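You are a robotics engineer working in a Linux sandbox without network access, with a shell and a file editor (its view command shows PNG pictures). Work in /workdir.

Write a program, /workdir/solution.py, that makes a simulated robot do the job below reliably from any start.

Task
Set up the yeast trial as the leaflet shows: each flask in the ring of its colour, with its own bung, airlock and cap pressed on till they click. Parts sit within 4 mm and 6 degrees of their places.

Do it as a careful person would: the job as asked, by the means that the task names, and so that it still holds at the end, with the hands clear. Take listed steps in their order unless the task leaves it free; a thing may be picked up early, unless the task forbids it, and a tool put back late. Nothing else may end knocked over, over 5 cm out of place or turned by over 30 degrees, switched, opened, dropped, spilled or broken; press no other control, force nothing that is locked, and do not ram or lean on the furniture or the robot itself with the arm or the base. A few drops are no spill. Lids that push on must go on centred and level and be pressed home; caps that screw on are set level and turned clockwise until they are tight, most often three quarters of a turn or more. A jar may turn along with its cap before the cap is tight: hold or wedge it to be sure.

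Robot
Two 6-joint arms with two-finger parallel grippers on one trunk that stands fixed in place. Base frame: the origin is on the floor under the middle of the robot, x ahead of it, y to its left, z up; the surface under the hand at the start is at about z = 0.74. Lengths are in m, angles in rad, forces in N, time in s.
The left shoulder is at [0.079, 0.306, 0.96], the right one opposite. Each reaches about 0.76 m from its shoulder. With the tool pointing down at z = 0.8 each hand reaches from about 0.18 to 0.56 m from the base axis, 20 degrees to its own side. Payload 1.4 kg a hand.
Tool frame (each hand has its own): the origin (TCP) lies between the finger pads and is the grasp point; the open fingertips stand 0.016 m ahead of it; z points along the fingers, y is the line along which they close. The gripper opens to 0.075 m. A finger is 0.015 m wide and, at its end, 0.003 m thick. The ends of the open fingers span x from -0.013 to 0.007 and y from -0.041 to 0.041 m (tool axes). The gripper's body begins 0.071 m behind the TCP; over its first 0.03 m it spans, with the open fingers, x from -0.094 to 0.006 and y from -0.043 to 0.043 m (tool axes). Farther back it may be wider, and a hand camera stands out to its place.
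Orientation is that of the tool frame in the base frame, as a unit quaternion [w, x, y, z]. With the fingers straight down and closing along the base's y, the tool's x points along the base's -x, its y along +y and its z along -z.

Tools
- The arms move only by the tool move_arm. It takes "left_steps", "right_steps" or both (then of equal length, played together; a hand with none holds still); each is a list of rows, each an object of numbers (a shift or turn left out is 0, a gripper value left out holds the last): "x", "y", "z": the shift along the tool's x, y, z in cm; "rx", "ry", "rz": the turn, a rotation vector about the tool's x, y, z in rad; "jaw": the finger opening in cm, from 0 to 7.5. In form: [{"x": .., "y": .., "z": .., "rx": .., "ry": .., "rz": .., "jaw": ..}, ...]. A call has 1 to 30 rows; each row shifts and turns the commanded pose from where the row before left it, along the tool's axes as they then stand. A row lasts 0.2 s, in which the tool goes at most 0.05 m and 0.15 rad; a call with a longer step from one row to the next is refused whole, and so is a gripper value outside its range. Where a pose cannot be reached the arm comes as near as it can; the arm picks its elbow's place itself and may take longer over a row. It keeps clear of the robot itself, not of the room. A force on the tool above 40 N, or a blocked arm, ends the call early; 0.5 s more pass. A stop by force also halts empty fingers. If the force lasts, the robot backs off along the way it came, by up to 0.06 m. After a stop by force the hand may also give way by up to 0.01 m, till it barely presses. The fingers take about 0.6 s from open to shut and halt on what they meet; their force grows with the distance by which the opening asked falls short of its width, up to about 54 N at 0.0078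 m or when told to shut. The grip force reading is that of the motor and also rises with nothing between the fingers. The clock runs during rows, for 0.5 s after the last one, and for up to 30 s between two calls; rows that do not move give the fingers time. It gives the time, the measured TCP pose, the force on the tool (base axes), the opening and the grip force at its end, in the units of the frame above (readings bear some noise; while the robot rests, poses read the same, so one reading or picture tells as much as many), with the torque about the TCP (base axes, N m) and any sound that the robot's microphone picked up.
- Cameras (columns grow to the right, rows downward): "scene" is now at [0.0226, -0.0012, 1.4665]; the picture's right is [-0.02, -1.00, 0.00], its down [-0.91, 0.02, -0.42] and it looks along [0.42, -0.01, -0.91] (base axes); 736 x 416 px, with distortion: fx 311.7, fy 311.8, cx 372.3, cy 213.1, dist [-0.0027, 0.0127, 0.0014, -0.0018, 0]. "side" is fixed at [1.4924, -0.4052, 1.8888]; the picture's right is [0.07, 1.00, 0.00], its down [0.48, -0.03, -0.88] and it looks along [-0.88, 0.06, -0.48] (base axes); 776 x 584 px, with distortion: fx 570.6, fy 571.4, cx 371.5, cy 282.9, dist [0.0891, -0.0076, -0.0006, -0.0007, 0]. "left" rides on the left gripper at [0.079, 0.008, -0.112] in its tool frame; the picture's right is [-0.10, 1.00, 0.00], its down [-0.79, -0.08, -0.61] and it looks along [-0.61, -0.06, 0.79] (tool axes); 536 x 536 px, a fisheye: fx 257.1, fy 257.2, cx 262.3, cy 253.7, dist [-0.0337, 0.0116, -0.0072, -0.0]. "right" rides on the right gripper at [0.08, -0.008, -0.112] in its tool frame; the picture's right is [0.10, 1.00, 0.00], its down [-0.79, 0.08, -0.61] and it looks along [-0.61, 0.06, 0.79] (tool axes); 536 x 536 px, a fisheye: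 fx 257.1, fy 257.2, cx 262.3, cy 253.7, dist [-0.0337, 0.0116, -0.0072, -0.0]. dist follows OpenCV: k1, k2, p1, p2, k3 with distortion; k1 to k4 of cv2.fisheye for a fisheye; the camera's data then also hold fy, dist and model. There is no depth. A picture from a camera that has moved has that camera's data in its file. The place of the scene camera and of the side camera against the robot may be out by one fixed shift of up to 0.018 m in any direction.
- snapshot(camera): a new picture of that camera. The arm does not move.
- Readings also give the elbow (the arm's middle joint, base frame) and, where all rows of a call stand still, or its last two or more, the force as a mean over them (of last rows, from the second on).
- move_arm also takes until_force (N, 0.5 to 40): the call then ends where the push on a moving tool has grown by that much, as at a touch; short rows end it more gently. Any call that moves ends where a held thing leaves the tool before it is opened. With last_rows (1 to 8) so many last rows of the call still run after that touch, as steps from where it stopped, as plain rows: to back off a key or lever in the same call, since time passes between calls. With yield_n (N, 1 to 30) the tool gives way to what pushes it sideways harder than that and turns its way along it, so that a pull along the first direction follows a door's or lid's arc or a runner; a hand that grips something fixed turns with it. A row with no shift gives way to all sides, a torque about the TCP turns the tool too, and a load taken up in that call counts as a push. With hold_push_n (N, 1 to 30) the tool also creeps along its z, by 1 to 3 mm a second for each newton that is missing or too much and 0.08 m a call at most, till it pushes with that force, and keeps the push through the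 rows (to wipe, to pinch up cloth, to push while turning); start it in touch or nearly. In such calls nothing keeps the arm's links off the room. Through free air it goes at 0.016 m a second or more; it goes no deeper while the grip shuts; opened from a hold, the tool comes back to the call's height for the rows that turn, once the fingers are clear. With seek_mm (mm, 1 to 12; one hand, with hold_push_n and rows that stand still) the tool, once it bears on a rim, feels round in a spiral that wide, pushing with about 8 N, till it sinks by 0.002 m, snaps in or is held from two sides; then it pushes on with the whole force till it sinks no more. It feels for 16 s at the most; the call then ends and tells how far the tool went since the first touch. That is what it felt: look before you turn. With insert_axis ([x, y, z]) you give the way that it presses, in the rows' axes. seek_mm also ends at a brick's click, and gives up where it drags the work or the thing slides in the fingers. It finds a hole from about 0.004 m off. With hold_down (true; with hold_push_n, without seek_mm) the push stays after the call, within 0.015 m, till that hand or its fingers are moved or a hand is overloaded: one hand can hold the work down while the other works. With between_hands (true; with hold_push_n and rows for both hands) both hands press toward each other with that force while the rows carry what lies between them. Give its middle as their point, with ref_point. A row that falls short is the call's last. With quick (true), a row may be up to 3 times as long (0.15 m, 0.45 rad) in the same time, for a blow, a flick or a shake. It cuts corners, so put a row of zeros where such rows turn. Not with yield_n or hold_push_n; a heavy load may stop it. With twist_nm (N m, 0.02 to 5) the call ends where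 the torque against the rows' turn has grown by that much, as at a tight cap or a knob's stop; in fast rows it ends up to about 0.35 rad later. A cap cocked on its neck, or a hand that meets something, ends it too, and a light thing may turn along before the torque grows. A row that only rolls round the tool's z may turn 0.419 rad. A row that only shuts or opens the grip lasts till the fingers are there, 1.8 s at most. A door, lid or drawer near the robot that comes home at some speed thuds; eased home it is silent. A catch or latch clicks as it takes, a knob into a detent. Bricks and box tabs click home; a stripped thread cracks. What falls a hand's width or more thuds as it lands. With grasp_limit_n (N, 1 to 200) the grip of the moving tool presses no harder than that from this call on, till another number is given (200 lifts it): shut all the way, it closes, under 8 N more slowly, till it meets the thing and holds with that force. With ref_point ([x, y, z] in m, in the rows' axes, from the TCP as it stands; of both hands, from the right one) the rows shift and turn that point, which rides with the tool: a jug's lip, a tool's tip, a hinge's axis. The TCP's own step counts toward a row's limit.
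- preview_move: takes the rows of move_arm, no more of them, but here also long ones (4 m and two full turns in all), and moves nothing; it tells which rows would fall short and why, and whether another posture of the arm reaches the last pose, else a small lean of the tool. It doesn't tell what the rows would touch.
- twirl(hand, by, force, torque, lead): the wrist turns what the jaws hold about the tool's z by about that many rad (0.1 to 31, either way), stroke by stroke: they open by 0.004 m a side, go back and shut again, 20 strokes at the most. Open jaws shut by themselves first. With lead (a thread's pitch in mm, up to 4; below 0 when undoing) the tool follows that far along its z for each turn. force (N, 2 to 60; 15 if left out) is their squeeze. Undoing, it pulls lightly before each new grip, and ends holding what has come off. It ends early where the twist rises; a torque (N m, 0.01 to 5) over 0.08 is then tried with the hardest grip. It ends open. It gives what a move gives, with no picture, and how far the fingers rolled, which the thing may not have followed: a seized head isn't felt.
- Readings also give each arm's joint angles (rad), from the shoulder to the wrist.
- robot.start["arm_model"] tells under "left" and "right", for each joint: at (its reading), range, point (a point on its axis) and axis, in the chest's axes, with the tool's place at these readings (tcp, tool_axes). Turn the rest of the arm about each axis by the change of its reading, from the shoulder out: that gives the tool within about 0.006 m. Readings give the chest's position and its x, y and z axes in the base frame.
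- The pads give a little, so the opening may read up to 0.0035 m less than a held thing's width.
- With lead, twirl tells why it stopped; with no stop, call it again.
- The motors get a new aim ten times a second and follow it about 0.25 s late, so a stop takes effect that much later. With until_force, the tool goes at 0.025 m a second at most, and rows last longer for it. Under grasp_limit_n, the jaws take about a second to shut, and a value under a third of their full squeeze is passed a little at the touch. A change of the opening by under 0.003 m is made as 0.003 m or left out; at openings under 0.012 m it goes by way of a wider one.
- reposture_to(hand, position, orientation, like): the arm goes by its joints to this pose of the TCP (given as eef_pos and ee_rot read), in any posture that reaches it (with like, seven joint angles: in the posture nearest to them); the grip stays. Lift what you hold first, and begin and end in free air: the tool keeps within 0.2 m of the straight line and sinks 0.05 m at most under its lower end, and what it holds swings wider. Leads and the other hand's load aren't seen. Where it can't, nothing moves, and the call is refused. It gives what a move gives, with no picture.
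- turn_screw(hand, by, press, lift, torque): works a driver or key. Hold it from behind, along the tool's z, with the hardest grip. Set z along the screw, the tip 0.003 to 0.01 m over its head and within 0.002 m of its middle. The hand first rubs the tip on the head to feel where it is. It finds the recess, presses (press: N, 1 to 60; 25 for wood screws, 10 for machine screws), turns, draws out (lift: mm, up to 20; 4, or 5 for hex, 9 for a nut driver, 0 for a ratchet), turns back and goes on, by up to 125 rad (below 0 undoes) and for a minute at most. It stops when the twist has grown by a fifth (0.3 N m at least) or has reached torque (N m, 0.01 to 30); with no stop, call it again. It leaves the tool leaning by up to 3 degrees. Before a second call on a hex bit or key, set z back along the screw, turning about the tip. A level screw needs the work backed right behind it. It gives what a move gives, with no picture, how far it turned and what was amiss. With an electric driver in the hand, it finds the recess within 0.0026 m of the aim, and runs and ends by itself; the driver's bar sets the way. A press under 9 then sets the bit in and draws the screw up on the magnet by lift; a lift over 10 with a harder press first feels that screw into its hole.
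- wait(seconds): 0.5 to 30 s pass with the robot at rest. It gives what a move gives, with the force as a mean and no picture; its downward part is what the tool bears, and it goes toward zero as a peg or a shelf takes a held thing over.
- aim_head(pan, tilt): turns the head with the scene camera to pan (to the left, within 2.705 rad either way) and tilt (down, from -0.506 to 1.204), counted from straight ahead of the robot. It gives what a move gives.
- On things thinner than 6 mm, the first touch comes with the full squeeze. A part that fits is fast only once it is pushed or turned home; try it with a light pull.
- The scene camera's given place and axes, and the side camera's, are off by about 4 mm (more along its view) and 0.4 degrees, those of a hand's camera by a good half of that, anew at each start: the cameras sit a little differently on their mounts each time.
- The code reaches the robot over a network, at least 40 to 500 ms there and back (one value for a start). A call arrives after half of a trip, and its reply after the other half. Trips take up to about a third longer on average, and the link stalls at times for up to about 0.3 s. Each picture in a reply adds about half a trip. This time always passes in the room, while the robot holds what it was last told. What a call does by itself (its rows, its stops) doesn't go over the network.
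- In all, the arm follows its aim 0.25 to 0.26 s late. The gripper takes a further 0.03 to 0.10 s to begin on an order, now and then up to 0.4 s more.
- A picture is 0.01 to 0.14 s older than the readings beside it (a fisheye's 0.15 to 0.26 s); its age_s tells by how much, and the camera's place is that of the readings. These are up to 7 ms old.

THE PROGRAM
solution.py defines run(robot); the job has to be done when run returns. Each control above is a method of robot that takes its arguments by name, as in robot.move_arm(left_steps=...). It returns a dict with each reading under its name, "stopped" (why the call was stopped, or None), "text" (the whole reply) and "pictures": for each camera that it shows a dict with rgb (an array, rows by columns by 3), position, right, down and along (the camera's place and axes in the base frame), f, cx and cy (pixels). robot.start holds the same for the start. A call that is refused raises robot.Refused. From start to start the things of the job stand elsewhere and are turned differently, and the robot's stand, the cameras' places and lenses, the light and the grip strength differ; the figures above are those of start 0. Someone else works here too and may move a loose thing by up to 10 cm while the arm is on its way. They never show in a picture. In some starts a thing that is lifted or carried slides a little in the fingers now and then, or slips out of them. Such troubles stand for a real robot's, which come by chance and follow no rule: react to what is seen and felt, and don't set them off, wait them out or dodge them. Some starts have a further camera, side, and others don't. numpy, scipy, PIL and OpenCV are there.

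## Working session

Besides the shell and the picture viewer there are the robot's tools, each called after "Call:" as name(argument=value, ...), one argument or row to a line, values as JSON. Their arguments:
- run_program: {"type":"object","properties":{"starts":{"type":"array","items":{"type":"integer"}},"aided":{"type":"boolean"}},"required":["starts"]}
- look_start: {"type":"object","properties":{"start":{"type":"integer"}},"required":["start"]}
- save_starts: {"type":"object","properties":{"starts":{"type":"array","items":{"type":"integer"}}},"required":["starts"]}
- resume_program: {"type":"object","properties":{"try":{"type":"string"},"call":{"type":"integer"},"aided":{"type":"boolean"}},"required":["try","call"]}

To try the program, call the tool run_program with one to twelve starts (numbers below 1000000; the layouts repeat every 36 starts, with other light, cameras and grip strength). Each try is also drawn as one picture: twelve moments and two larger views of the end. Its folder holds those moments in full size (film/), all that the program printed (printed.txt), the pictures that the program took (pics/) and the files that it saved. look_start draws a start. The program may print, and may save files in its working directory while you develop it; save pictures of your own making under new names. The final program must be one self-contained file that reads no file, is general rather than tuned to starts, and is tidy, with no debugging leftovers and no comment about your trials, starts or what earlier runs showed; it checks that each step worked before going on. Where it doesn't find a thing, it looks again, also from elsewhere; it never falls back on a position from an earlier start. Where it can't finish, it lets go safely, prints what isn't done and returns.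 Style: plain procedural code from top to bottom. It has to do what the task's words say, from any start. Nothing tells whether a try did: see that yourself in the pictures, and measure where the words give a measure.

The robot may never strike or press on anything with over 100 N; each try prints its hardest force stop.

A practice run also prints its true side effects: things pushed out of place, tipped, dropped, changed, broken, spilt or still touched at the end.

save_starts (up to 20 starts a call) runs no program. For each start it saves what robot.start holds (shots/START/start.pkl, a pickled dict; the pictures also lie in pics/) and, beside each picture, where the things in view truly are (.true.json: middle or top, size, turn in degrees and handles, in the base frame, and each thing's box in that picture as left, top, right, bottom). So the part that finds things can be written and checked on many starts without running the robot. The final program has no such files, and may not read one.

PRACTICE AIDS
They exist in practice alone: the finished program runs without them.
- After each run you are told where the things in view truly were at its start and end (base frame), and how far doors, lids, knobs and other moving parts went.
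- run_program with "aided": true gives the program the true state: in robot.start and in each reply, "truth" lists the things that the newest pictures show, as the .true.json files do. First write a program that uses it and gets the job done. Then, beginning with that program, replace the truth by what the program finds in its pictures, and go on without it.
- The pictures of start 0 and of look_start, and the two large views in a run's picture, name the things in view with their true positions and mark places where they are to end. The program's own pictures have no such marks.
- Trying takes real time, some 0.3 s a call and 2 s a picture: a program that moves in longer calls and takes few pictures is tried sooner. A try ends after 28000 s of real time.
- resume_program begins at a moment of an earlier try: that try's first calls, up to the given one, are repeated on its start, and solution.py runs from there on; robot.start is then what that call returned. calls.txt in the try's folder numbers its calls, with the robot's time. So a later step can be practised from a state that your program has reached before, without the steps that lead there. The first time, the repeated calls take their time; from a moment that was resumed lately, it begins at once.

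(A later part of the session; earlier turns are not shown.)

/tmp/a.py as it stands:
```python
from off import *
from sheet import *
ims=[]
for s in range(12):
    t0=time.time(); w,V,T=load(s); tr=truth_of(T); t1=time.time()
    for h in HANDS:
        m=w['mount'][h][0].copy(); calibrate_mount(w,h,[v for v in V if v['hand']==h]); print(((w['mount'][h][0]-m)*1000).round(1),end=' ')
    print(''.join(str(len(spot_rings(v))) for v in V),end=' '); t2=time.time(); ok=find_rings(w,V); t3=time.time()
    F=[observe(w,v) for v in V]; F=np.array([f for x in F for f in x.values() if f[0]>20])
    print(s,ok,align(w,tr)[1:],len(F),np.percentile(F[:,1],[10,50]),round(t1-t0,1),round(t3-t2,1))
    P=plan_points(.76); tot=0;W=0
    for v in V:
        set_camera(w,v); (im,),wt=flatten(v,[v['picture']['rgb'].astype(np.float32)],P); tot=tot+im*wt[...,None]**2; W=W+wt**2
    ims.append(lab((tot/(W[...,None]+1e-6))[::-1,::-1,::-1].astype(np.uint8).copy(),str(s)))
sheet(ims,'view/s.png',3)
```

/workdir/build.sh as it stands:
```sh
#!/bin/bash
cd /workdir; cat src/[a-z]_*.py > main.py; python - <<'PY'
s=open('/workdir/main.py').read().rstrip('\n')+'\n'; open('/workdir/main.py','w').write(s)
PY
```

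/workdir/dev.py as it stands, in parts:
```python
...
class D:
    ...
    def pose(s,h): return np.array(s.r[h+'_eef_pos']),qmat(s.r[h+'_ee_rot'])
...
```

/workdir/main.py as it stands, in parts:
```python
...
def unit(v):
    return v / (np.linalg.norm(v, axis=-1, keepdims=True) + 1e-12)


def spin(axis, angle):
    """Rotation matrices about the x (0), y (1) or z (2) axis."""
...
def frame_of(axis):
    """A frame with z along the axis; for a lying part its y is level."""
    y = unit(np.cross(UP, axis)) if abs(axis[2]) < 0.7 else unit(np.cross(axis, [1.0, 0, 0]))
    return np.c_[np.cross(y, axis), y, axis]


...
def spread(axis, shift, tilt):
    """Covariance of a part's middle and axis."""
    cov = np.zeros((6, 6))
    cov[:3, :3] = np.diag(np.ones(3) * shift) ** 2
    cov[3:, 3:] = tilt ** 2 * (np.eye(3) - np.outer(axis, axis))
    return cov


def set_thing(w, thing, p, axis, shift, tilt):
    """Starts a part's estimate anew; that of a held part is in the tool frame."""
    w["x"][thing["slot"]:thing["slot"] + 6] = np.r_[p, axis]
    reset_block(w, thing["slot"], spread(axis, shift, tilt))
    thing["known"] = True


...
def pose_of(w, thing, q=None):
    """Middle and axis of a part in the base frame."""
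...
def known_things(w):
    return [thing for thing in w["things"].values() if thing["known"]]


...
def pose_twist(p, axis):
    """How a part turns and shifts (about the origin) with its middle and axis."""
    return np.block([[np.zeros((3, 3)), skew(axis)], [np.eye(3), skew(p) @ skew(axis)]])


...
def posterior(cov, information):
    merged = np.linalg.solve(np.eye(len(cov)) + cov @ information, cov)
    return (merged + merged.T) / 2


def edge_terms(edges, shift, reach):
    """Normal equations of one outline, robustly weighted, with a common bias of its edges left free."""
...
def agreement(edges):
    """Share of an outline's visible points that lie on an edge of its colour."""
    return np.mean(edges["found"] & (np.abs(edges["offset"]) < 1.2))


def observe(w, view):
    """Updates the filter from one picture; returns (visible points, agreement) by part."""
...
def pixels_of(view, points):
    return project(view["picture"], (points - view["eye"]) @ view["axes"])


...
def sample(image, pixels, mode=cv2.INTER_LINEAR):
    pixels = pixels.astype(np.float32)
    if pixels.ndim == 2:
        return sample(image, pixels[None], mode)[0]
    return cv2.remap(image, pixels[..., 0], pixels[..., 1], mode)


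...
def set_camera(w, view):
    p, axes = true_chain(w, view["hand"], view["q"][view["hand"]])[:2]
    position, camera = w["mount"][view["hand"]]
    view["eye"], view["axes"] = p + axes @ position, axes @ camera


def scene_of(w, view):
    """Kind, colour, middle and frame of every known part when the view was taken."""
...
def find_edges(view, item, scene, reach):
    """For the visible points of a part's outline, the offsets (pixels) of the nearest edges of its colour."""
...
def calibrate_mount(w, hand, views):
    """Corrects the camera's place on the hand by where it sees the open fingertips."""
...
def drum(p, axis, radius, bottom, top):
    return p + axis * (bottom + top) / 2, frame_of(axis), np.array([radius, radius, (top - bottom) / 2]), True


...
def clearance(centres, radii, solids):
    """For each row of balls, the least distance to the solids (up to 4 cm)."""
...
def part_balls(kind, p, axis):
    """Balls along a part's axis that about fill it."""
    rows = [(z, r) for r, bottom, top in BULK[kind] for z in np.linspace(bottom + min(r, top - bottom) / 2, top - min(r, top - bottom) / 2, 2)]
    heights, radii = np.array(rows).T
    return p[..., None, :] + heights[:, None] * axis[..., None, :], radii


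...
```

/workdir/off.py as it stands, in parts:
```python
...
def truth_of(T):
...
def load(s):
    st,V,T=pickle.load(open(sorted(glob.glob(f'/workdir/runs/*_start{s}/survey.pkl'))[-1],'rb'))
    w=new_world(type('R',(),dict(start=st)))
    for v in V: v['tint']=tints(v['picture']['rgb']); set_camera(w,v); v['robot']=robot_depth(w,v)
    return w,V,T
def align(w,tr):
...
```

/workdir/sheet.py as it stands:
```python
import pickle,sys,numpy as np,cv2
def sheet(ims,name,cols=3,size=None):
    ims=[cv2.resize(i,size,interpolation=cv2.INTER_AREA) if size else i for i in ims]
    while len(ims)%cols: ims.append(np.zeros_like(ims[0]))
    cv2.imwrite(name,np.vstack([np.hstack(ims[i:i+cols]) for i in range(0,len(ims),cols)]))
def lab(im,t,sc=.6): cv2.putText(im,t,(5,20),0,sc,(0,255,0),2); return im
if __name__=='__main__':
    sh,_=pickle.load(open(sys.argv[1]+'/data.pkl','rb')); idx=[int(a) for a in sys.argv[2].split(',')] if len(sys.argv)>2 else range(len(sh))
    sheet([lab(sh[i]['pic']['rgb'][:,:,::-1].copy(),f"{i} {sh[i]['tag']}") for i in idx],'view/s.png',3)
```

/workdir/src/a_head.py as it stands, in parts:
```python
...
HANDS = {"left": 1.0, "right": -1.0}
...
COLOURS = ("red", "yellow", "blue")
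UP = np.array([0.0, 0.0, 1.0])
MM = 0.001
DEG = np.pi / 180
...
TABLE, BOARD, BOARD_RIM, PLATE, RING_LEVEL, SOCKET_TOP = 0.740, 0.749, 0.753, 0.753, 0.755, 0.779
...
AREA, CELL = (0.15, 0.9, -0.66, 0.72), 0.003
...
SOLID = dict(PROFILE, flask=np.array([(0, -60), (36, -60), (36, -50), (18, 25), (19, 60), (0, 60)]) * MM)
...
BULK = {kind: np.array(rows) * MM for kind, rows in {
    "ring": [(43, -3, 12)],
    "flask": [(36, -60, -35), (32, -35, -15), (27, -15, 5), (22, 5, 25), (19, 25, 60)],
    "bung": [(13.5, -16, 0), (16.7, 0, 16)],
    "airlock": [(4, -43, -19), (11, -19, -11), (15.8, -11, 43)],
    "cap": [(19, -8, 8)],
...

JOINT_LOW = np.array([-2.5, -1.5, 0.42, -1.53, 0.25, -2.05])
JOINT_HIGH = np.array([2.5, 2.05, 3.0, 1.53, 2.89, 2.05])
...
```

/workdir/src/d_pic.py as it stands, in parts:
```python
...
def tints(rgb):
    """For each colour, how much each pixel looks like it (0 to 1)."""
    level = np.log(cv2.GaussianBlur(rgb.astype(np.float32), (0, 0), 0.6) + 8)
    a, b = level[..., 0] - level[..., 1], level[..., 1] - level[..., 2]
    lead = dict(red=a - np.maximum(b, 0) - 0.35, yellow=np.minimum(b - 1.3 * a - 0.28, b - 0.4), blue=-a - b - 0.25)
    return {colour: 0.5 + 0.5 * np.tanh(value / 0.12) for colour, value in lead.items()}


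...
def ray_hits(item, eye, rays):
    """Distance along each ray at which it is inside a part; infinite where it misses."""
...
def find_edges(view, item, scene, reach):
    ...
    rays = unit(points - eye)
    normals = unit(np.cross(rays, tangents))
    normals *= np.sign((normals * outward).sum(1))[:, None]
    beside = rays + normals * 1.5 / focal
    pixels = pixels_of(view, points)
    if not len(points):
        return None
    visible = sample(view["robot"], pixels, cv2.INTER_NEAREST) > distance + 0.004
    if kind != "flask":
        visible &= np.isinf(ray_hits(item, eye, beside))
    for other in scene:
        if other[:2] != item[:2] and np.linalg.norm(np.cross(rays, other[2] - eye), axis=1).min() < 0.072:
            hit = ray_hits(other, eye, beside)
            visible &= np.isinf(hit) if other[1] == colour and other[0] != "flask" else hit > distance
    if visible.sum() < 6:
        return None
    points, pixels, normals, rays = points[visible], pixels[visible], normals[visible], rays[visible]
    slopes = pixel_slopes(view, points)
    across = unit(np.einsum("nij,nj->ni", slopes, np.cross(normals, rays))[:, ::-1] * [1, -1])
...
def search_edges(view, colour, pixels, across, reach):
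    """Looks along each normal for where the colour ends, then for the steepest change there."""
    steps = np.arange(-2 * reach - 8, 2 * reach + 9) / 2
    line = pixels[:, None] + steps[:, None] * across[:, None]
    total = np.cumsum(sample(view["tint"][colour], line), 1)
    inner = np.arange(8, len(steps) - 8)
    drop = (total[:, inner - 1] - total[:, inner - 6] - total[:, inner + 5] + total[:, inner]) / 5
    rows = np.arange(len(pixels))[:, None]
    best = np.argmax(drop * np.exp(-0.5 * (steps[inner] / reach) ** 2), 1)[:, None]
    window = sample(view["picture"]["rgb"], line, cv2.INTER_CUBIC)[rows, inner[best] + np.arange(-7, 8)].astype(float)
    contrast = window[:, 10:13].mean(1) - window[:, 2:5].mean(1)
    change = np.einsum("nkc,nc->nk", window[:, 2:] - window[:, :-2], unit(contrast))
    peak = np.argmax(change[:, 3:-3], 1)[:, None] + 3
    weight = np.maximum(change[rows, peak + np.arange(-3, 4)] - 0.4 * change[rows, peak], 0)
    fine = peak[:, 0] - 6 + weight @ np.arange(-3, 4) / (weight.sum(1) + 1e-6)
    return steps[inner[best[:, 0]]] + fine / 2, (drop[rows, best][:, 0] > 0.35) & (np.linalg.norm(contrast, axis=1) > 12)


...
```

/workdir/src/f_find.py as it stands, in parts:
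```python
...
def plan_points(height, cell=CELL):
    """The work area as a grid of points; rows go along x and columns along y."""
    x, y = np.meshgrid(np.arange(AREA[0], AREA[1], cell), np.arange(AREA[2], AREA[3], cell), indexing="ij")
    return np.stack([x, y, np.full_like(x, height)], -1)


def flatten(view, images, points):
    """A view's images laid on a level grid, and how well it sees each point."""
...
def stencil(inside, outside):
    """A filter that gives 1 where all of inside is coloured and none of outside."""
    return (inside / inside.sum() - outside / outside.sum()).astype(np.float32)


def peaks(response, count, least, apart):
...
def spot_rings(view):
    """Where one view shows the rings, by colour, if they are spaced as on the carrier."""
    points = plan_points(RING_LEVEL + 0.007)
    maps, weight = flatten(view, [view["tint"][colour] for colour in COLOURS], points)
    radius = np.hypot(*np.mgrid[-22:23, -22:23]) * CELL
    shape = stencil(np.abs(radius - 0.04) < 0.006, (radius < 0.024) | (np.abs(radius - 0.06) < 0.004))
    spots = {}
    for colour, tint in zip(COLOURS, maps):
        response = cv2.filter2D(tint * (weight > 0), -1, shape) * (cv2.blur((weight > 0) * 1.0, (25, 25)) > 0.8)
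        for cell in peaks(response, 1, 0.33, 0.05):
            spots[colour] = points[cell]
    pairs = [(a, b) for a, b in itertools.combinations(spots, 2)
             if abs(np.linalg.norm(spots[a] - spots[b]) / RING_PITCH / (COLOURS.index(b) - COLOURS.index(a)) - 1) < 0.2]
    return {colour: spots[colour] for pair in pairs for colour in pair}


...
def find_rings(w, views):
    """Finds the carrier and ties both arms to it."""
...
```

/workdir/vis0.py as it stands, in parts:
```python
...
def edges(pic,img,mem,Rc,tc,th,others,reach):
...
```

View /workdir/view/s.png

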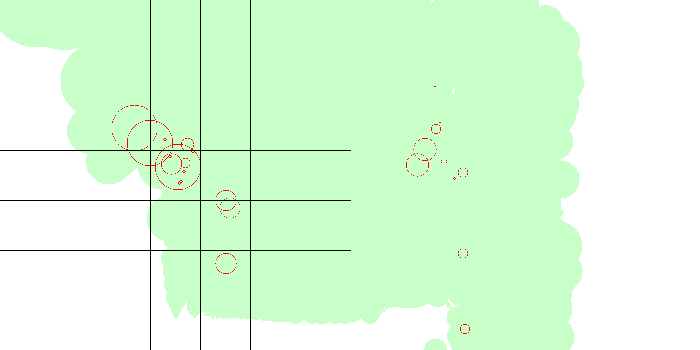

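```bash
cd /workdir; cp /tmp/a.py t1.py; python t1.py
```

```text
[-3.3  2.1 -0.6] [-0.4  1.   2.1] 020002320020002232 0 True (np.float64(-0.3239161039574944), array([-5.183, -4.583])) 35 [0.49 0.69] 0.7 2.4
[-0.6 -1.   0.2] [ 2.4 -1.5 -3.9] 022330203000300023 1 True (np.float64(-0.3144447888206957), array([6.174, 5.213])) 37 [0.641 0.816] 0.8 2.4
[-1.3 -0.2  0. ] [ 0.  -1.3  2. ] 022330323000300003 2 True (np.float64(0.3635078089058464), array([ 3.048, -1.38 ])) 37 [0.679 0.818] 0.8 2.6
[-0.8  0.7  0.6] [-5.2  2.6  5. ] 020320233000320033 3 True (np.float64(0.0409117627957732), array([7.948, 3.189])) 39 [0.435 0.774] 0.8 2.7
[-1.3  0.2 -0. ] [ 0.2 -3.7  1.9] 002330303000200003 4 True (np.float64(-0.5272013351405923), array([-1.394, -2.525])) 35 [0.542 0.667] 0.7 2.0
[3.4 0.4 1.3] [-1.6  0.7  4. ] 000320033020320033 5 True (np.float64(0.3610688265786803), array([4.076, 6.354])) 35 [0.595 0.842] 0.7 2.1
[1.7 2.2 2.9] [-0.4  1.3  0.1] 000200033030220033 6 True (np.float64(0.3616275965482239), array([ 7.738, -5.538])) 36 [0.54  0.811] 0.7 2.4
[ 4.3  2.8 -3.5] [ 0.5 -1.4  1.8] 020330033020220033 7 True (np.float64(0.8225874489603578), array([ 5.799, -1.72 ])) 36 [0.741 0.84 ] 0.6 2.5
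[0.1 1.5 6. ] [-1.8  2.9  1.3] 000220033020330033 8 True (np.float64(-0.6345797913106251), array([ 2.448, -2.451])) 37 [0.622 0.743] 0.7 2.5
[-0.6  3.2  1.9] [-1.7 -1.   1.1] 000300003022330223 9 True (np.float64(0.7883779740143655), array([5.04 , 8.267])) 39 [0.596 0.805] 0.7 2.3
[ 3.7  1.2 -3.7] [-1.1  1.8  3.5] 222220333000300003 10 True (np.float64(0.2555385714002833), array([-5.05 ,  0.609])) 35 [0.633 0.81 ] 0.7 2.5
[-3.6  0.9  2.8] [0.5 1.7 0.6] 000002032000002232 11 True (np.float64(0.8341606997453053), array([-0.09 ,  5.462])) 32 [0.462 0.753] 0.7 2.2
```

View /workdir/view/s.png

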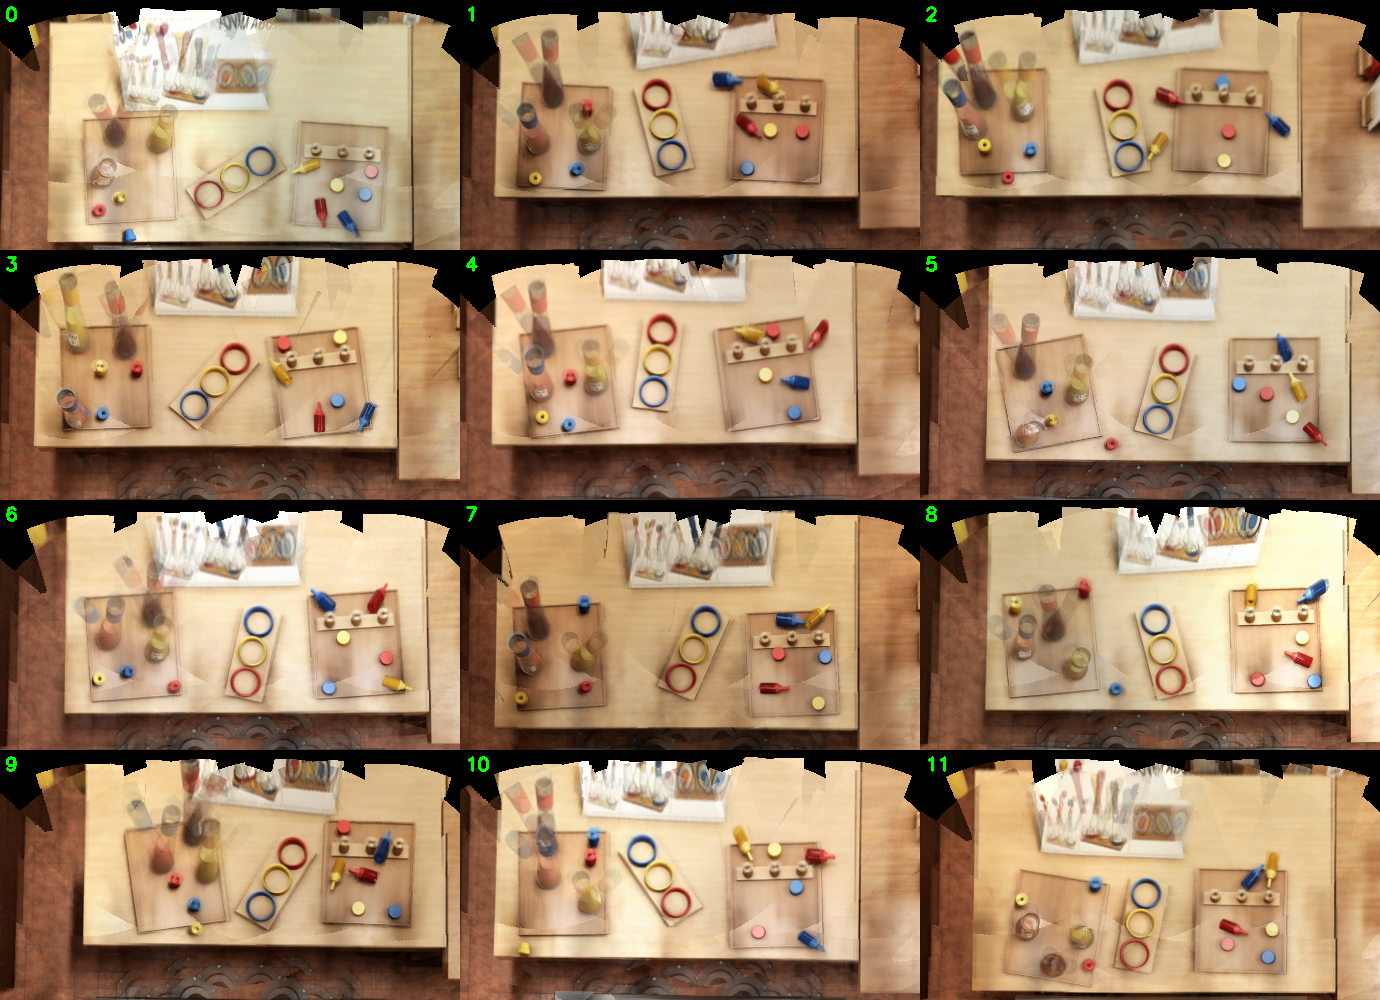

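```bash
cd /workdir; cat >> src/f_find.py <<'EOF'
def unexplained(w, view):
    """The pixels of a view that no known part covers."""
    free = np.ones(view["robot"].shape, np.float32)
    angles = np.linspace(0, 2 * np.pi, 17)
    for kind, _, p, frame in scene_of(w, view).values():
        circles = [p + np.c_[r * np.cos(angles), r * np.sin(angles), np.full(17, z)] @ frame.T for r, z in SOLID[kind]]
        pixels = pixels_of(view, np.array(circles)).clip(-999, 999).astype(np.int32)
        if (p - view["eye"]) @ view["axes"][:, 2] < 0.03:
            continue
        if kind == "ring":
            cv2.polylines(free, list(pixels), True, 0, 5)
        else:
            cv2.fillConvexPoly(free, cv2.convexHull(pixels.reshape(-1, 2)), 0)
    return free


def colour_votes(w, views, height):
    """For each colour, the share of the views that show it at each point of a level grid."""
    points = plan_points(height)
    votes, total = 0, 1.0
    for view in views:
        maps, weight = flatten(view, [view["tint"][colour] for colour in COLOURS] + [unexplained(w, view)], points)
        weight = np.sqrt(np.maximum(weight, 0)) * maps[3]
        votes, total = votes + np.array(maps[:3]) * weight, total + weight
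    return points, dict(zip(COLOURS, votes / total))


def guesses(w, views, kinds, height):
    """Rough poses (kind, colour, middle, axis) for the missing parts, from the colours at one height."""
    points, votes = colour_votes(w, views, height)
    x, y = np.mgrid[-20:21, -20:21] * CELL
    radius = np.hypot(x, y)
    headings = [np.array([np.cos(a), np.sin(a), 0]) for a in np.arange(24) * 15 * DEG]
    for colour in COLOURS:
        wanted = [kind for kind in kinds if not w["things"][kind, colour]["known"]]
        blobs = cv2.filter2D(votes[colour], -1, stencil(radius < 0.017, np.abs(radius - 0.03) < 0.003))
        for cell in peaks(blobs, 5, 0.15, 0.025) if wanted else []:
            for kind, level, axis in STANCES["high" if height > 0.8 else "low"]:
                if kind in wanted:
                    yield from ((kind, colour, points[cell] * [1, 1, 0] + level * UP, a) for a in ([axis * UP] if axis else headings[::4]))
        if "airlock" in wanted and height < 0.8:
            responses = []
            for axis in headings:
                along, across = x * axis[0] + y * axis[1], np.abs(x * axis[1] - y * axis[0])
                shape = across < np.interp(along, [-0.044, -0.043, -0.02, -0.005, 0.042, 0.043], [-1, 0.005, 0.005, 0.0155, 0.0155, -1])
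                grown = [cv2.dilate(shape.astype(np.uint8), np.ones((n, n))) > 0 for n in (3, 7)]
                responses.append(cv2.filter2D(votes[colour], -1, stencil(shape, grown[1] & ~grown[0])))
            for cell in peaks(np.max(responses, 0), 3, 0.25, 0.03):
                axis = headings[np.argmax([response[cell] for response in responses])]
                yield "airlock", colour, points[cell] + 0.004 * UP, axis
                yield "airlock", colour, points[cell] + 0.004 * UP + 0.02 * axis, -axis


def fit_guess(w, views, kind, colour, p, axis):
    """Fits a rough pose to the nearest views; gives the share of outline that agrees, and the pose."""
    views = [view for view in views if sample(view["robot"], pixels_of(view, p[None]), cv2.INTER_NEAREST)[0] > 0.9 * np.linalg.norm(p - view["eye"])]
    views = sorted(views, key=lambda view: np.linalg.norm(p - view["eye"]))[:5]
    scenes = [scene_of(w, view).values() for view in views]
    start = x = np.r_[p, axis]
    cov = spread(axis, np.array([8, 8, 5]) * MM, 0.03 if abs(axis[2]) > 0.9 else 0.3)
    for reach in (7, 5, 4, 3, 2, 2):
        p, axis = x[:3], unit(x[3:])
        seen = [find_edges(view, (kind, colour, p, frame_of(axis)), scene, reach) for view, scene in zip(views, scenes)]
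        count = 25 + sum(len(edges["offset"]) for edges in seen if edges)
        seen = [edges for edges in seen if edges and edges["found"].any()]
        if sum(edges["found"].sum() for edges in seen) < 0.35 * count:
            return 0, p, axis
        twist = pose_twist(p, axis)
        h, b = [sum(terms) for terms in zip(*[edge_terms(edges, np.zeros(6), 1.5 * reach) for edges in seen])]
        information = twist.T @ h @ twist
        x = start + posterior(cov, information) @ (twist.T @ b + information @ (x - start))
    return sum(agreement(edges) * len(edges["offset"]) for edges in seen) / count, x[:3], unit(x[3:])


def overlaps(w, kind, p, axis):
    parts = [thing for thing in known_things(w) if thing["kind"] != "ring"]
    solids = [drum(*pose_of(w, thing), *row) for thing in parts for row in BULK[thing["kind"]]]
    centres, radii = part_balls(kind, p[None], axis[None])
    return clearance(centres, 0.3 * radii, solids)[0] < 0


def find_parts(w, views, least):
    """Looks in the views for all parts that are missing; gives those found."""
    found = []
    for view in views:
        set_camera(w, view)
    for height in (BOARD + 0.098, BOARD + 0.01):
        fits = [(*fit_guess(w, views, *guess), *guess[:2]) for guess in guesses(w, views, ORDER, height)]
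        for score, p, axis, kind, colour in sorted(fits, key=lambda fit: -fit[0]):
            thing = w["things"][kind, colour]
            if score > least and not thing["known"] and not overlaps(w, kind, p, axis):
                set_thing(w, thing, p, axis, 3 * MM, 0.03 if abs(axis[2]) > 0.95 else 0.08)
                thing["score"] = score
                found.append(thing)
    return found


EOF
python - <<'EOF'
s=open('/workdir/src/a_head.py').read()
s=s.replace('UP = np.array','ORDER = ("flask", "bung", "airlock", "cap")\nUP = np.array')
s=s.replace("JOINT_LOW =",'''# How parts may be found: kind, height of the middle, and whether they stand (1), lie (0) or are upside down (-1).
STANCES = {"high": [("flask", BOARD + 0.06, 1), ("airlock", SOCKET_TOP + 0.019, 1)],
           "low": [("cap", BOARD + 0.005, 1), ("bung", BOARD + 0.013, 1), ("bung", BOARD + 0.013, -1), ("bung", BOARD + 0.011, 0)]}

JOINT_LOW =''')
open('/workdir/src/a_head.py','w').write(s)
EOF
./build.sh; cat > t2.py <<'EOF'
from off import *
for s in map(int,sys.argv[1:]):
    w,V,T=load(s); tr=truth_of(T)
    for h in HANDS: calibrate_mount(w,h,[v for v in V if v['hand']==h])
    find_rings(w,V); t0=time.time(); find_parts(w,V,.4); t1=time.time()
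    f,th,sh=align(w,tr); print(s,round(t1-t0,1),'s')
    for k in ORDER:
        out=''
        for c in COLOURS:
            t=w['things'][k,c]
            if not t['known']: out+=' MISSING'.ljust(40); continue
            p,a=pose_of(w,t); out+=f" {t['score']:.2f} {((f(p)-tr[k,c]['centre'])*1000).round().astype(int)} {np.degrees(np.arccos(a[2])):.0f}/{tr[k,c]['tilt']}".ljust(40)
        print('  ',k.ljust(8),out)
EOF
python t2.py 0 1 2 3 4 5 > /tmp/o1 & python t2.py 6 7 8 9 10 11 > /tmp/o2; wait; cat /tmp/o1 /tmp/o2 | tr -s ' '
```

```text
0 10.7 s
 flask 0.57 [1 1 2] 2/0 0.47 [1 1 3] 2/0 MISSING 
 bung 0.80 [-1 3 6] 0/0 0.44 [0 3 1] 2/0 0.59 [-2 2 7] 98/75 
 airlock 0.77 [ 0 -2 0] 91/90 0.76 [ 1 -1 -1] 88/90 0.75 [ 0 -2 3] 98/95 
 cap 0.42 [0 0 2] 0/0 MISSING 0.60 [ 0 -2 -1] 2/0 
1 13.3 s
 flask 0.61 [-2 0 3] 2/0 0.45 [1 1 2] 0/0 0.46 [0 3 3] 1/0 
 bung 0.81 [1 1 0] 1/0 0.74 [0 3 3] 2/0 0.76 [-1 1 3] 1/0 
 airlock 0.72 [-1 -2 2] 93/91 0.71 [ 0 -1 2] 94/91 0.61 [-1 -1 1] 97/92 
 cap 0.79 [ 1 -1 1] 3/0 0.79 [ 0 -1 1] 1/0 0.72 [ 2 -2 0] 2/0 
2 16.3 s
 flask 0.60 [-1 1 4] 1/0 0.53 [0 1 1] 1/0 0.53 [0 1 3] 0/0 
 bung 0.80 [-1 3 2] 1/0 0.73 [0 2 2] 1/0 0.79 [0 3 1] 1/0 
 airlock 0.79 [ 1 -1 -2] 95/92 0.82 [ 0 -1 -1] 93/91 0.57 [-4 -2 4] 93/92 
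 cap 0.76 [ 1 -3 -2] 1/0 0.46 [ 1 -3 -3] 1/0 0.47 [ 2 -3 -3] 2/0 
3 9.1 s
 flask 0.67 [2 1 0] 1/0 0.58 [-1 1 1] 1/0 0.44 [1 0 3] 2/1 
 bung 0.82 [0 1 1] 1/0 0.77 [-1 1 1] 2/0 0.81 [-1 1 2] 2/0 
 airlock 0.91 [-1 -1 0] 89/90 0.83 [-1 -1 0] 94/94 0.87 [ 0 -1 1] 84/81 
 cap 0.78 [ 1 -1 -2] 2/0 0.73 [ 1 -1 -3] 2/0 0.85 [ 0 -1 -1] 1/0 
4 9.4 s
 flask 0.65 [2 4 1] 0/0 0.45 [0 1 3] 1/0 0.47 [1 3 4] 1/0 
 bung 0.83 [-1 3 2] 0/0 0.43 [ 252 -613 -3] 74/0 0.81 [-2 2 4] 4/0 
 airlock 0.82 [ 1 -2 0] 94/92 0.49 [-248 614 3] 11/90 0.70 [ 0 -2 3] 95/91 
 cap 0.71 [ 1 -2 1] 4/0 0.44 [-1 -2 0] 2/0 0.71 [ 0 -2 2] 1/0 
5 9.9 s
 flask 0.69 [1 1 4] 1/0 MISSING MISSING 
 bung 0.62 [-2 1 1] 2/0 0.56 [1 2 0] 0/0 0.83 [-1 1 4] 1/0 
 airlock 0.84 [ 0 -2 -1] 100/95 0.67 [ 1 -1 -2] 93/91 0.75 [ 1 -1 -3] 81/82 
 cap 0.76 [ 0 -1 -4] 3/0 MISSING 0.83 [ 0 0 -3] 2/0 
6 13.4 s
 flask 0.61 [ 1 -1 3] 2/0 0.42 [0 0 4] 1/0 MISSING 
 bung 0.73 [0 3 2] 0/0 0.55 [0 3 5] 3/0 0.72 [-1 3 5] 2/0 
 airlock 0.78 [ 1 0 -4] 90/90 0.78 [ 0 -3 -1] 89/90 0.69 [-1 0 -4] 90/90 
 cap 0.78 [ 1 -2 -1] 3/0 0.55 [ 0 -1 -2] 3/0 0.79 [-1 -1 -3] 1/0 
7 12.3 s
 flask 0.69 [-1 2 -1] 1/0 MISSING 0.46 [ 2 2 -1] 1/0 
 bung 0.80 [-1 1 -1] 2/0 0.81 [-1 1 0] 3/0 0.82 [ 1 1 -3] 1/0 
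 airlock 0.85 [ 0 -2 -1] 92/91 0.71 [ 1 -2 -3] 89/90 0.44 [ 2 29 1] 103/90 
 cap 0.85 [ 0 -2 -1] 1/0 0.42 [ 0 -1 3] 1/0 0.78 [-1 -1 -1] 0/0 
8 10.9 s
 flask 0.57 [2 0 2] 1/0 MISSING 0.47 [2 0 4] 1/0 
 bung 0.78 [-1 0 1] 3/0 0.51 [0 0 0] 1/0 0.67 [-1 0 2] 5/0 
 airlock 0.83 [ 0 0 -1] 92/91 0.72 [-2 1 -5] 82/90 0.72 [ 1 0 -2] 87/84 
 cap 0.55 [-1 -1 -2] 3/0 MISSING 0.72 [ 1 -1 -1] 1/0 
9 13.7 s
 flask 0.44 [0 1 1] 1/0 MISSING MISSING 
 bung 0.46 [-1 2 6] 2/0 0.62 [0 2 3] 1/0 0.64 [0 2 2] 1/0 
 airlock 0.83 [ 1 -1 -3] 91/90 0.82 [0 0 1] 91/90 0.77 [ 0 -1 -3] 89/90 
 cap 0.70 [ 0 -1 -2] 3/0 0.61 [-1 0 -1] 1/0 0.79 [ 0 -1 -2] 0/0 
10 12.0 s
 flask 0.64 [-1 1 1] 2/0 0.46 [0 4 2] 3/0 0.54 [1 2 2] 1/0 
 bung 0.80 [0 1 0] 1/0 0.70 [-1 2 5] 92/90 0.80 [-1 0 0] 1/0 
 airlock 0.70 [ 1 -4 -4] 89/90 0.73 [ 1 -1 -1] 84/82 0.63 [-3 -3 2] 91/95 
 cap 0.54 [-1 -1 -2] 3/0 MISSING 0.69 [ 1 -3 -4] 1/0 
11 13.0 s
 flask MISSING MISSING MISSING 
 bung 0.82 [-1 1 -2] 3/0 0.50 [ 1 3 -1] 0/0 0.76 [ 1 1 -4] 2/0 
 airlock 0.91 [ 1 0 -2] 91/91 0.85 [-1 0 0] 83/80 0.75 [-1 0 -1] 92/91 
 cap 0.58 [ 0 0 -3] 1/0 0.54 [ 0 -1 -2] 1/0 0.63 [ 1 -2 -1] 4/0 
```

```bash
cd /workdir; cat >> off.py <<'EOF'
def crop(w,v,item,half=40,k=3,reach=2,tint=False):
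    kind,colour,p,frame=item; c=pixels_of(v,(p+frame[:,2]*(.04 if kind=='flask' else 0))[None])[0]
    M=np.array([[k,0,k*(half-c[0])],[0,k,k*(half-c[1])]]); src=v['picture']['rgb'][:,:,::-1]
    if tint: src=np.dstack([v['tint'][colour]*255]*3).astype(np.uint8)
    im=cv2.warpAffine(np.ascontiguousarray(src),M,(2*half*k,)*2,flags=cv2.INTER_CUBIC); e=find_edges(v,item,scene_of(w,v).values(),reach)
    if e:
        for u,o,g in zip(e['pixels'],e['offset'],e['found']): cv2.circle(im,tuple((M@np.r_[u,1]).round().astype(int).tolist()),1,(0,255,0) if g and abs(o)<1.2 else (255,0,255) if g else (0,0,0),-1)
        cv2.putText(im,f"{agreement(e):.2f}",(2,14),0,.5,(255,255,255),2)
    return im
def near(V,p,n=5):
    V=[v for v in V if sample(v['robot'],pixels_of(v,p[None]),cv2.INTER_NEAREST)[0]>.9*np.linalg.norm(p-v['eye'])]
    return sorted(V,key=lambda v:np.linalg.norm(p-v['eye']))[:n]
EOF
cat > t3.py <<'EOF'
from off import *
from sheet import *
ims=[]
for s,keys in ((11,['flask red','flask blue']),(5,['flask yellow','cap yellow']),(0,['cap yellow','cap red']),(9,['flask blue']),(4,['bung yellow'])):
    w,V,T=load(s); tr=truth_of(T); find_rings(w,V); find_parts(w,V,.5); f,th,sh=align(w,tr)
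    for key in keys:
        k,c=key.split(); p=np.array(tr[k,c]['centre']); p=p-(f(p)-p); w['things'][k,c]['known']=False
        sc,p,a=fit_guess(w,V,k,c,p,UP); N=near(V,p,4); N+=N[:4-len(N)]
        for v in N: ims+=[crop(w,v,(k,c,p,frame_of(a)),32,3),crop(w,v,(k,c,p,frame_of(a)),32,3,tint=True)]
sheet(ims,'view/s.png',8)
EOF
python t3.py
```

```text
(no output)
```

View /workdir/view/s.png

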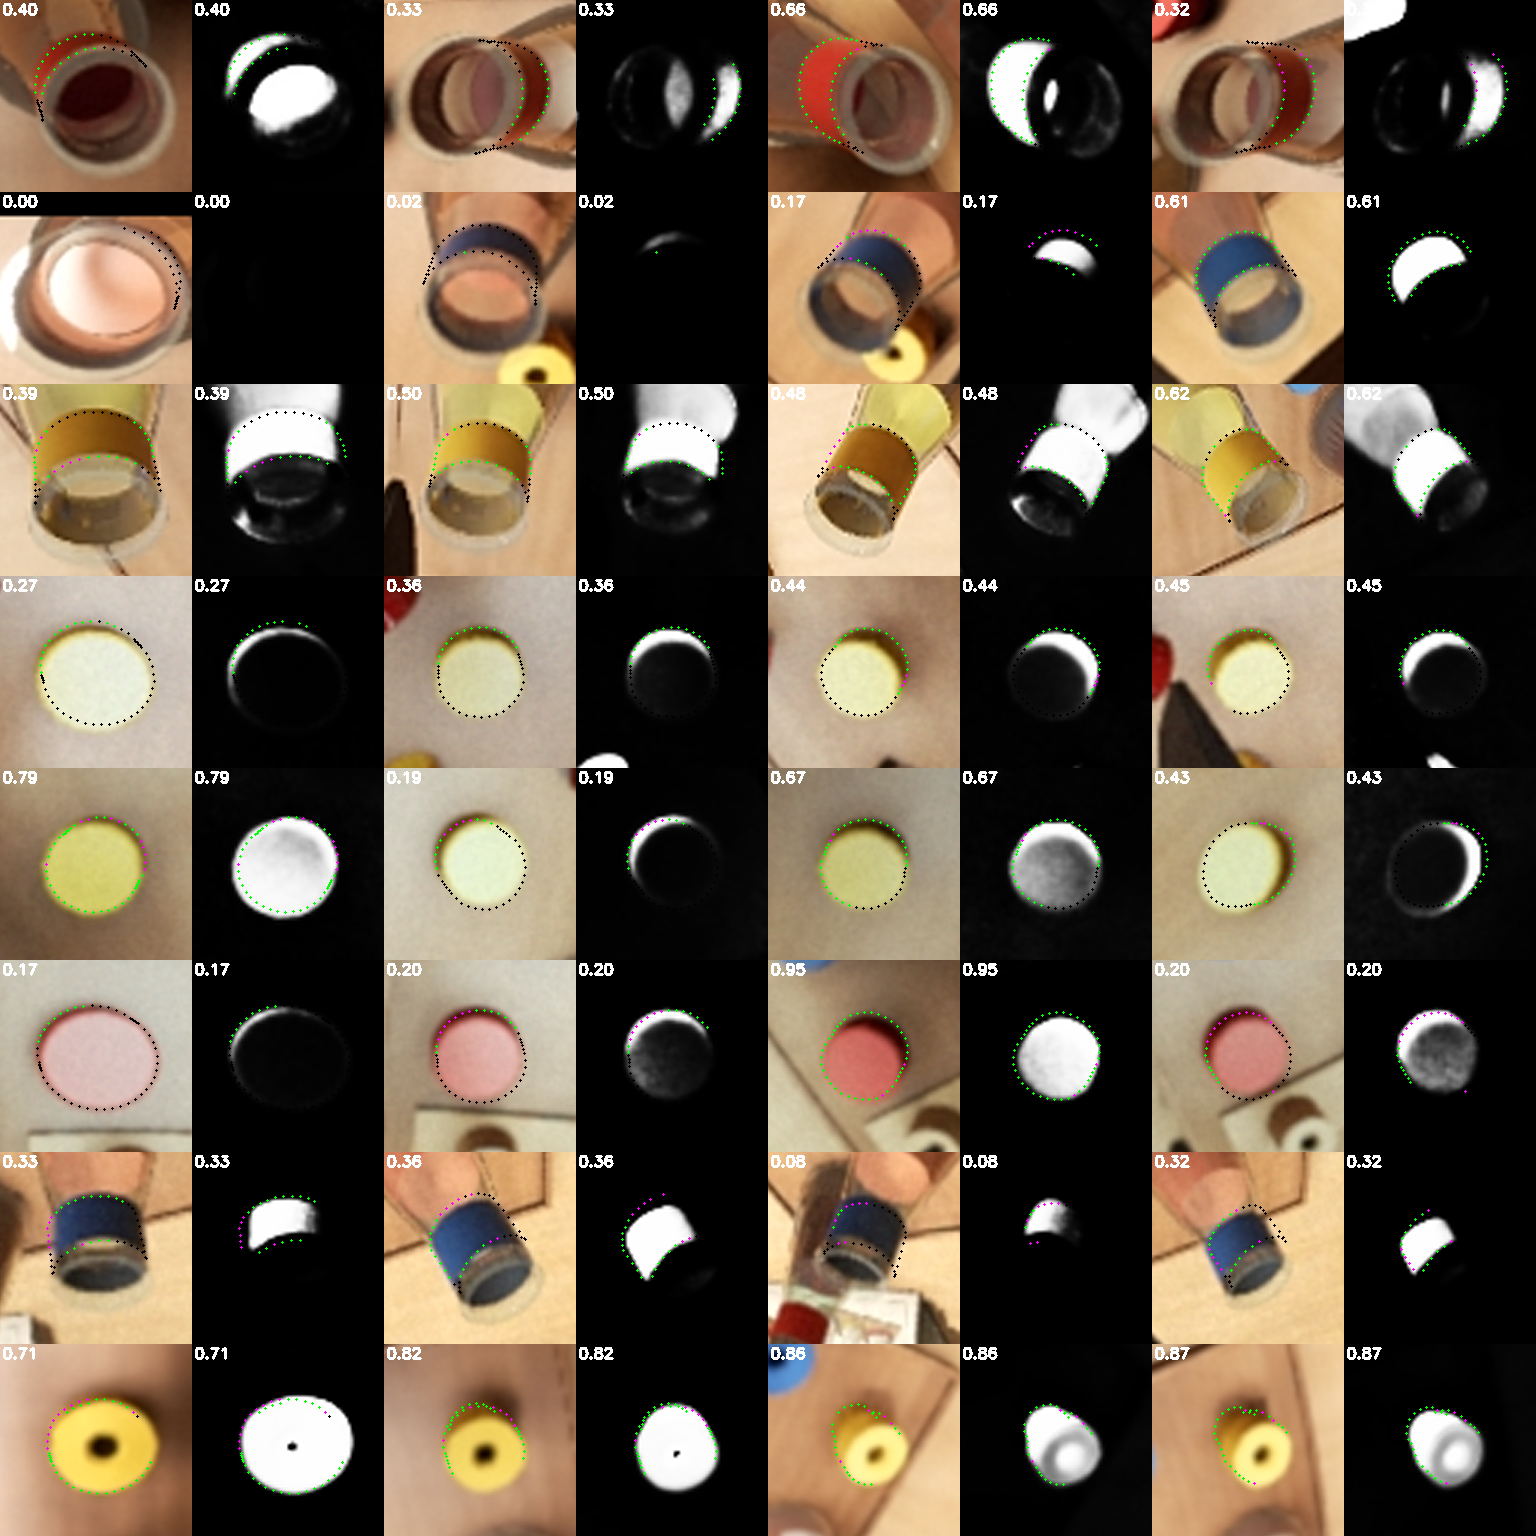

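```bash
cd /workdir; python - <<'EOF'
def sub(f,a,b):
    s=open('/workdir/src/'+f).read(); assert s.count(a)==1,(f,a,s.count(a)); open('/workdir/src/'+f,'w').write(s.replace(a,b))
open('/workdir/ed.py','w').write('''def sub(f,a,b):
    s=open('/workdir/src/'+f).read(); assert s.count(a)==1,(f,a,s.count(a)); open('/workdir/src/'+f,'w').write(s.replace(a,b))
def between(f,a,b,new):
    s=open('/workdir/src/'+f).read(); i=s.index(a); j=s.index(b,i+1) if b else len(s); open('/workdir/src/'+f,'w').write(s[:i]+new+s[j:])
''')
sub('d_pic.py','''    lead = dict(red=a - np.maximum(b, 0) - 0.35, yellow=np.minimum(b - 1.3 * a - 0.28, b - 0.4), blue=-a - b - 0.25)
    return {colour: 0.5 + 0.5 * np.tanh(value / 0.12) for colour, value in lead.items()}''',
'''    lead = dict(red=a - np.maximum(b, 0), yellow=b - 1.3 * np.maximum(a, 0) - 0.05, blue=-a - b)
    return {colour: np.tanh(np.maximum(value, 0) / 0.7) for colour, value in lead.items()}''')
sub('d_pic.py','(drop[rows, best][:, 0] > 0.35)','(drop[rows, best][:, 0] > 0.1)')
sub('d_pic.py','''    if kind != "flask":
        visible &= np.isinf(ray_hits(item, eye, beside))
''','''    if kind == "flask":
        facing = -(rays * unit(points - p - np.outer((points - p) @ frame[:, 2], frame[:, 2]))).sum(1)
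        visible &= np.where(np.abs(tangents @ frame[:, 2]) > 0.5, np.abs(rays @ frame[:, 2]) < 0.75, facing > 0.3)
    else:
        visible &= np.isinf(ray_hits(item, eye, beside))
''')
sub('f_find.py','peaks(response, 1, 0.33, 0.05)','peaks(response, 1, 0.25, 0.05)')
sub('f_find.py','peaks(blobs, 5, 0.15, 0.025)','peaks(blobs, 5, 0.06, 0.025)')
sub('f_find.py','3, 0.25, 0.03)','3, 0.15, 0.03)')
sub('f_find.py','''    for height in (BOARD + 0.098, BOARD + 0.01):
        fits = [(*fit_guess(w, views, *guess), *guess[:2]) for guess in guesses(w, views, ORDER, height)]
''','''    for kinds, heights in ((ORDER[:1], [0.098]), (ORDER[1:], [0.01, 0.08])):
        fits = [(*fit_guess(w, views, *guess), *guess[:2]) for height in heights for guess in guesses(w, views, kinds, BOARD + height)]
''')
sub('f_find.py','''    points, votes = colour_votes(w, views, height)
''','''    if all(w["things"][key]["known"] for key in itertools.product(kinds, COLOURS)):
        return
    points, votes = colour_votes(w, views, height)
''')
sub('f_find.py','view["eye"]))[:5]','view["eye"]))[:7 if kind == "flask" else 5]')
EOF
./build.sh; cat > t2.py <<'EOF'
from off import *
for s in map(int,sys.argv[1:]):
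    w,V,T=load(s); tr=truth_of(T)
    for h in HANDS: calibrate_mount(w,h,[v for v in V if v['hand']==h])
    find_rings(w,V); t0=time.time(); n=[]
    for least in (.62,.5,.4):
        n.append(len(find_parts(w,V,least)))
        if n[-1]: [observe(w,v) for v in V]
    t1=time.time()
    f,th,sh=align(w,tr); out=f'{s} {t1-t0:.0f}s {n}'
    for k in ORDER:
        out+=' | '
        for c in COLOURS:
            t=w['things'][k,c]
            if not t['known']: out+=' MISSING'; continue
            p,a=pose_of(w,t); e=(f(p)-tr[k,c]['centre'])*1000; ti=np.degrees(np.arccos(a[2]))
            out+=f" {t['score']*100:.0f}"+(f" {e.round().astype(int)}{ti:.0f}/{tr[k,c]['tilt']}" if abs(e).max()>4 or abs(ti-tr[k,c]['tilt'])>6 else '')
    print(out)
    pickle.dump((w['x'],w['cov'],w['things'],w['mount']),open(f'/tmp/w{s}.pkl','wb'))
EOF
python t2.py 0 1 2 3 4 5 > /tmp/o1 & python t2.py 6 7 8 9 10 11 > /tmp/o2; wait; cat /tmp/o1 /tmp/o2 | tr -s ' '
```

```text
0 21s [10, 2, 0] | 66 73 62 | 80 [-1 2 5]3/0 62 [0 1 5]3/0 59 [-1 2 5]100/75 | 81 86 78 | 71 75 73
1 34s [10, 2, 0] | 73 65 69 | 80 73 75 | 73 73 64 | 80 80 76
2 29s [9, 3, 0] | 65 74 65 | 79 76 81 | 83 86 69 | 77 75 53
3 26s [10, 2, 0] | 71 63 58 | 82 82 80 | 92 84 88 | 76 74 85
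4 19s [10, 2, 0] | 67 70 66 | 84 70 80 | 82 68 76 | 70 82 73
5 24s [9, 3, 0] | 77 57 53 [0 2 5]1/0 | 73 74 83 | 84 80 75 | 76 74 84
6 24s [11, 1, 0] | 69 70 60 | 80 80 74 | 80 83 70 | 76 81 83
7 39s [11, 0, 1] | 80 79 66 | 81 80 84 | 89 72 45 [ 2 31 2]102/90 | 84 66 78
8 47s [10, 2, 0] | 74 73 69 | 80 79 78 | 89 73 [-1 0 -5]82/90 74 | 82 67 79
9 31s [8, 4, 0] | 70 72 53 | 79 65 70 | 85 81 78 | 69 85 80
10 23s [11, 1, 0] | 74 62 68 | 79 73 [-3 2 5]93/90 77 | 72 72 64 | 76 71 68
11 19s [10, 2, 0] | 65 75 58 | 82 [-2 1 -8]6/0 74 80 | 90 83 77 | 82 74 71
```

```bash
cd /workdir; cat >> off.py <<'EOF'
def loadcal(s):
    w,V,T=load(s); w['x'],w['cov'],w['things'],w['mount']=pickle.load(open(f'/tmp/w{s}.pkl','rb'))
    for v in V: set_camera(w,v)
    return w,V,T
def mosaic(V,P,pw=2):
    tot=0;W=0
    for v in V:
        (im,),wt=flatten(v,[v['picture']['rgb'].astype(np.float32)],P); tot=tot+im*wt[...,None]**pw; W=W+wt**pw
    return tot/(W[...,None]+1e-6)
EOF
cat > t3.py <<'EOF'
from off import *
from sheet import *
A={}
def grid(c,yaw,xr,yr,z,tilt=0):
    x,y=np.meshgrid(np.arange(*xr,.001),np.arange(*yr,.001),indexing='ij'); L=np.stack([x,y,0*x],-1)@spin(1,-tilt).T
    return L@spin(2,yaw).T+[c[0],c[1],z]
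for s in range(12):
    w,V,T=loadcal(s); tr=truth_of(T); f,th,sh=align(w,tr); al=sum([t or [] for t in T],[]); inv=lambda p:p-(f(p)-p)
    b=[t for t in al if t['name']=='parts board' and t['size'][2]>.03][0]; c=inv(np.array(b['centre'])); y=(b['yaw']+90-th)*DEG
    for z in (.779,.755): A.setdefault(z,[]).append(mosaic(V,grid(c,y,(-.18,.18),(-.16,.16),z)))
    R=[pose_of(w,w['things']['ring',c])[0] for c in COLOURS]; d=R[2]-R[0]
    for z in (.753,.77): A.setdefault(z+1,[]).append(mosaic(V,grid(R[1],np.arctan2(d[1],d[0]),(-.18,.18),(-.08,.08),z)))
    b=[t for t in al if t['name']=='leaflet'][0]; c=inv(np.array(b['centre'])); y=(b['yaw']+90-th)*DEG; c=c-.0965*np.array([np.cos(y),np.sin(y),0])
    for t in (0,55,65): A.setdefault(t+5,[]).append(mosaic(V,grid(c,y,(-.04,.32),(-.24,.24),.74,t*DEG),1))
ims=[np.median(v,0)[::-1,::-1,::-1].astype(np.uint8) for v in A.values()]
a=np.hstack(ims[:4]); b=np.hstack(ims[4:]); a=np.pad(a,((0,0),(0,b.shape[1]-a.shape[1]),(0,0)))
cv2.imwrite('view/s.png',np.vstack([a,b]))
EOF
python t3.py
```

```text
(no output)
```

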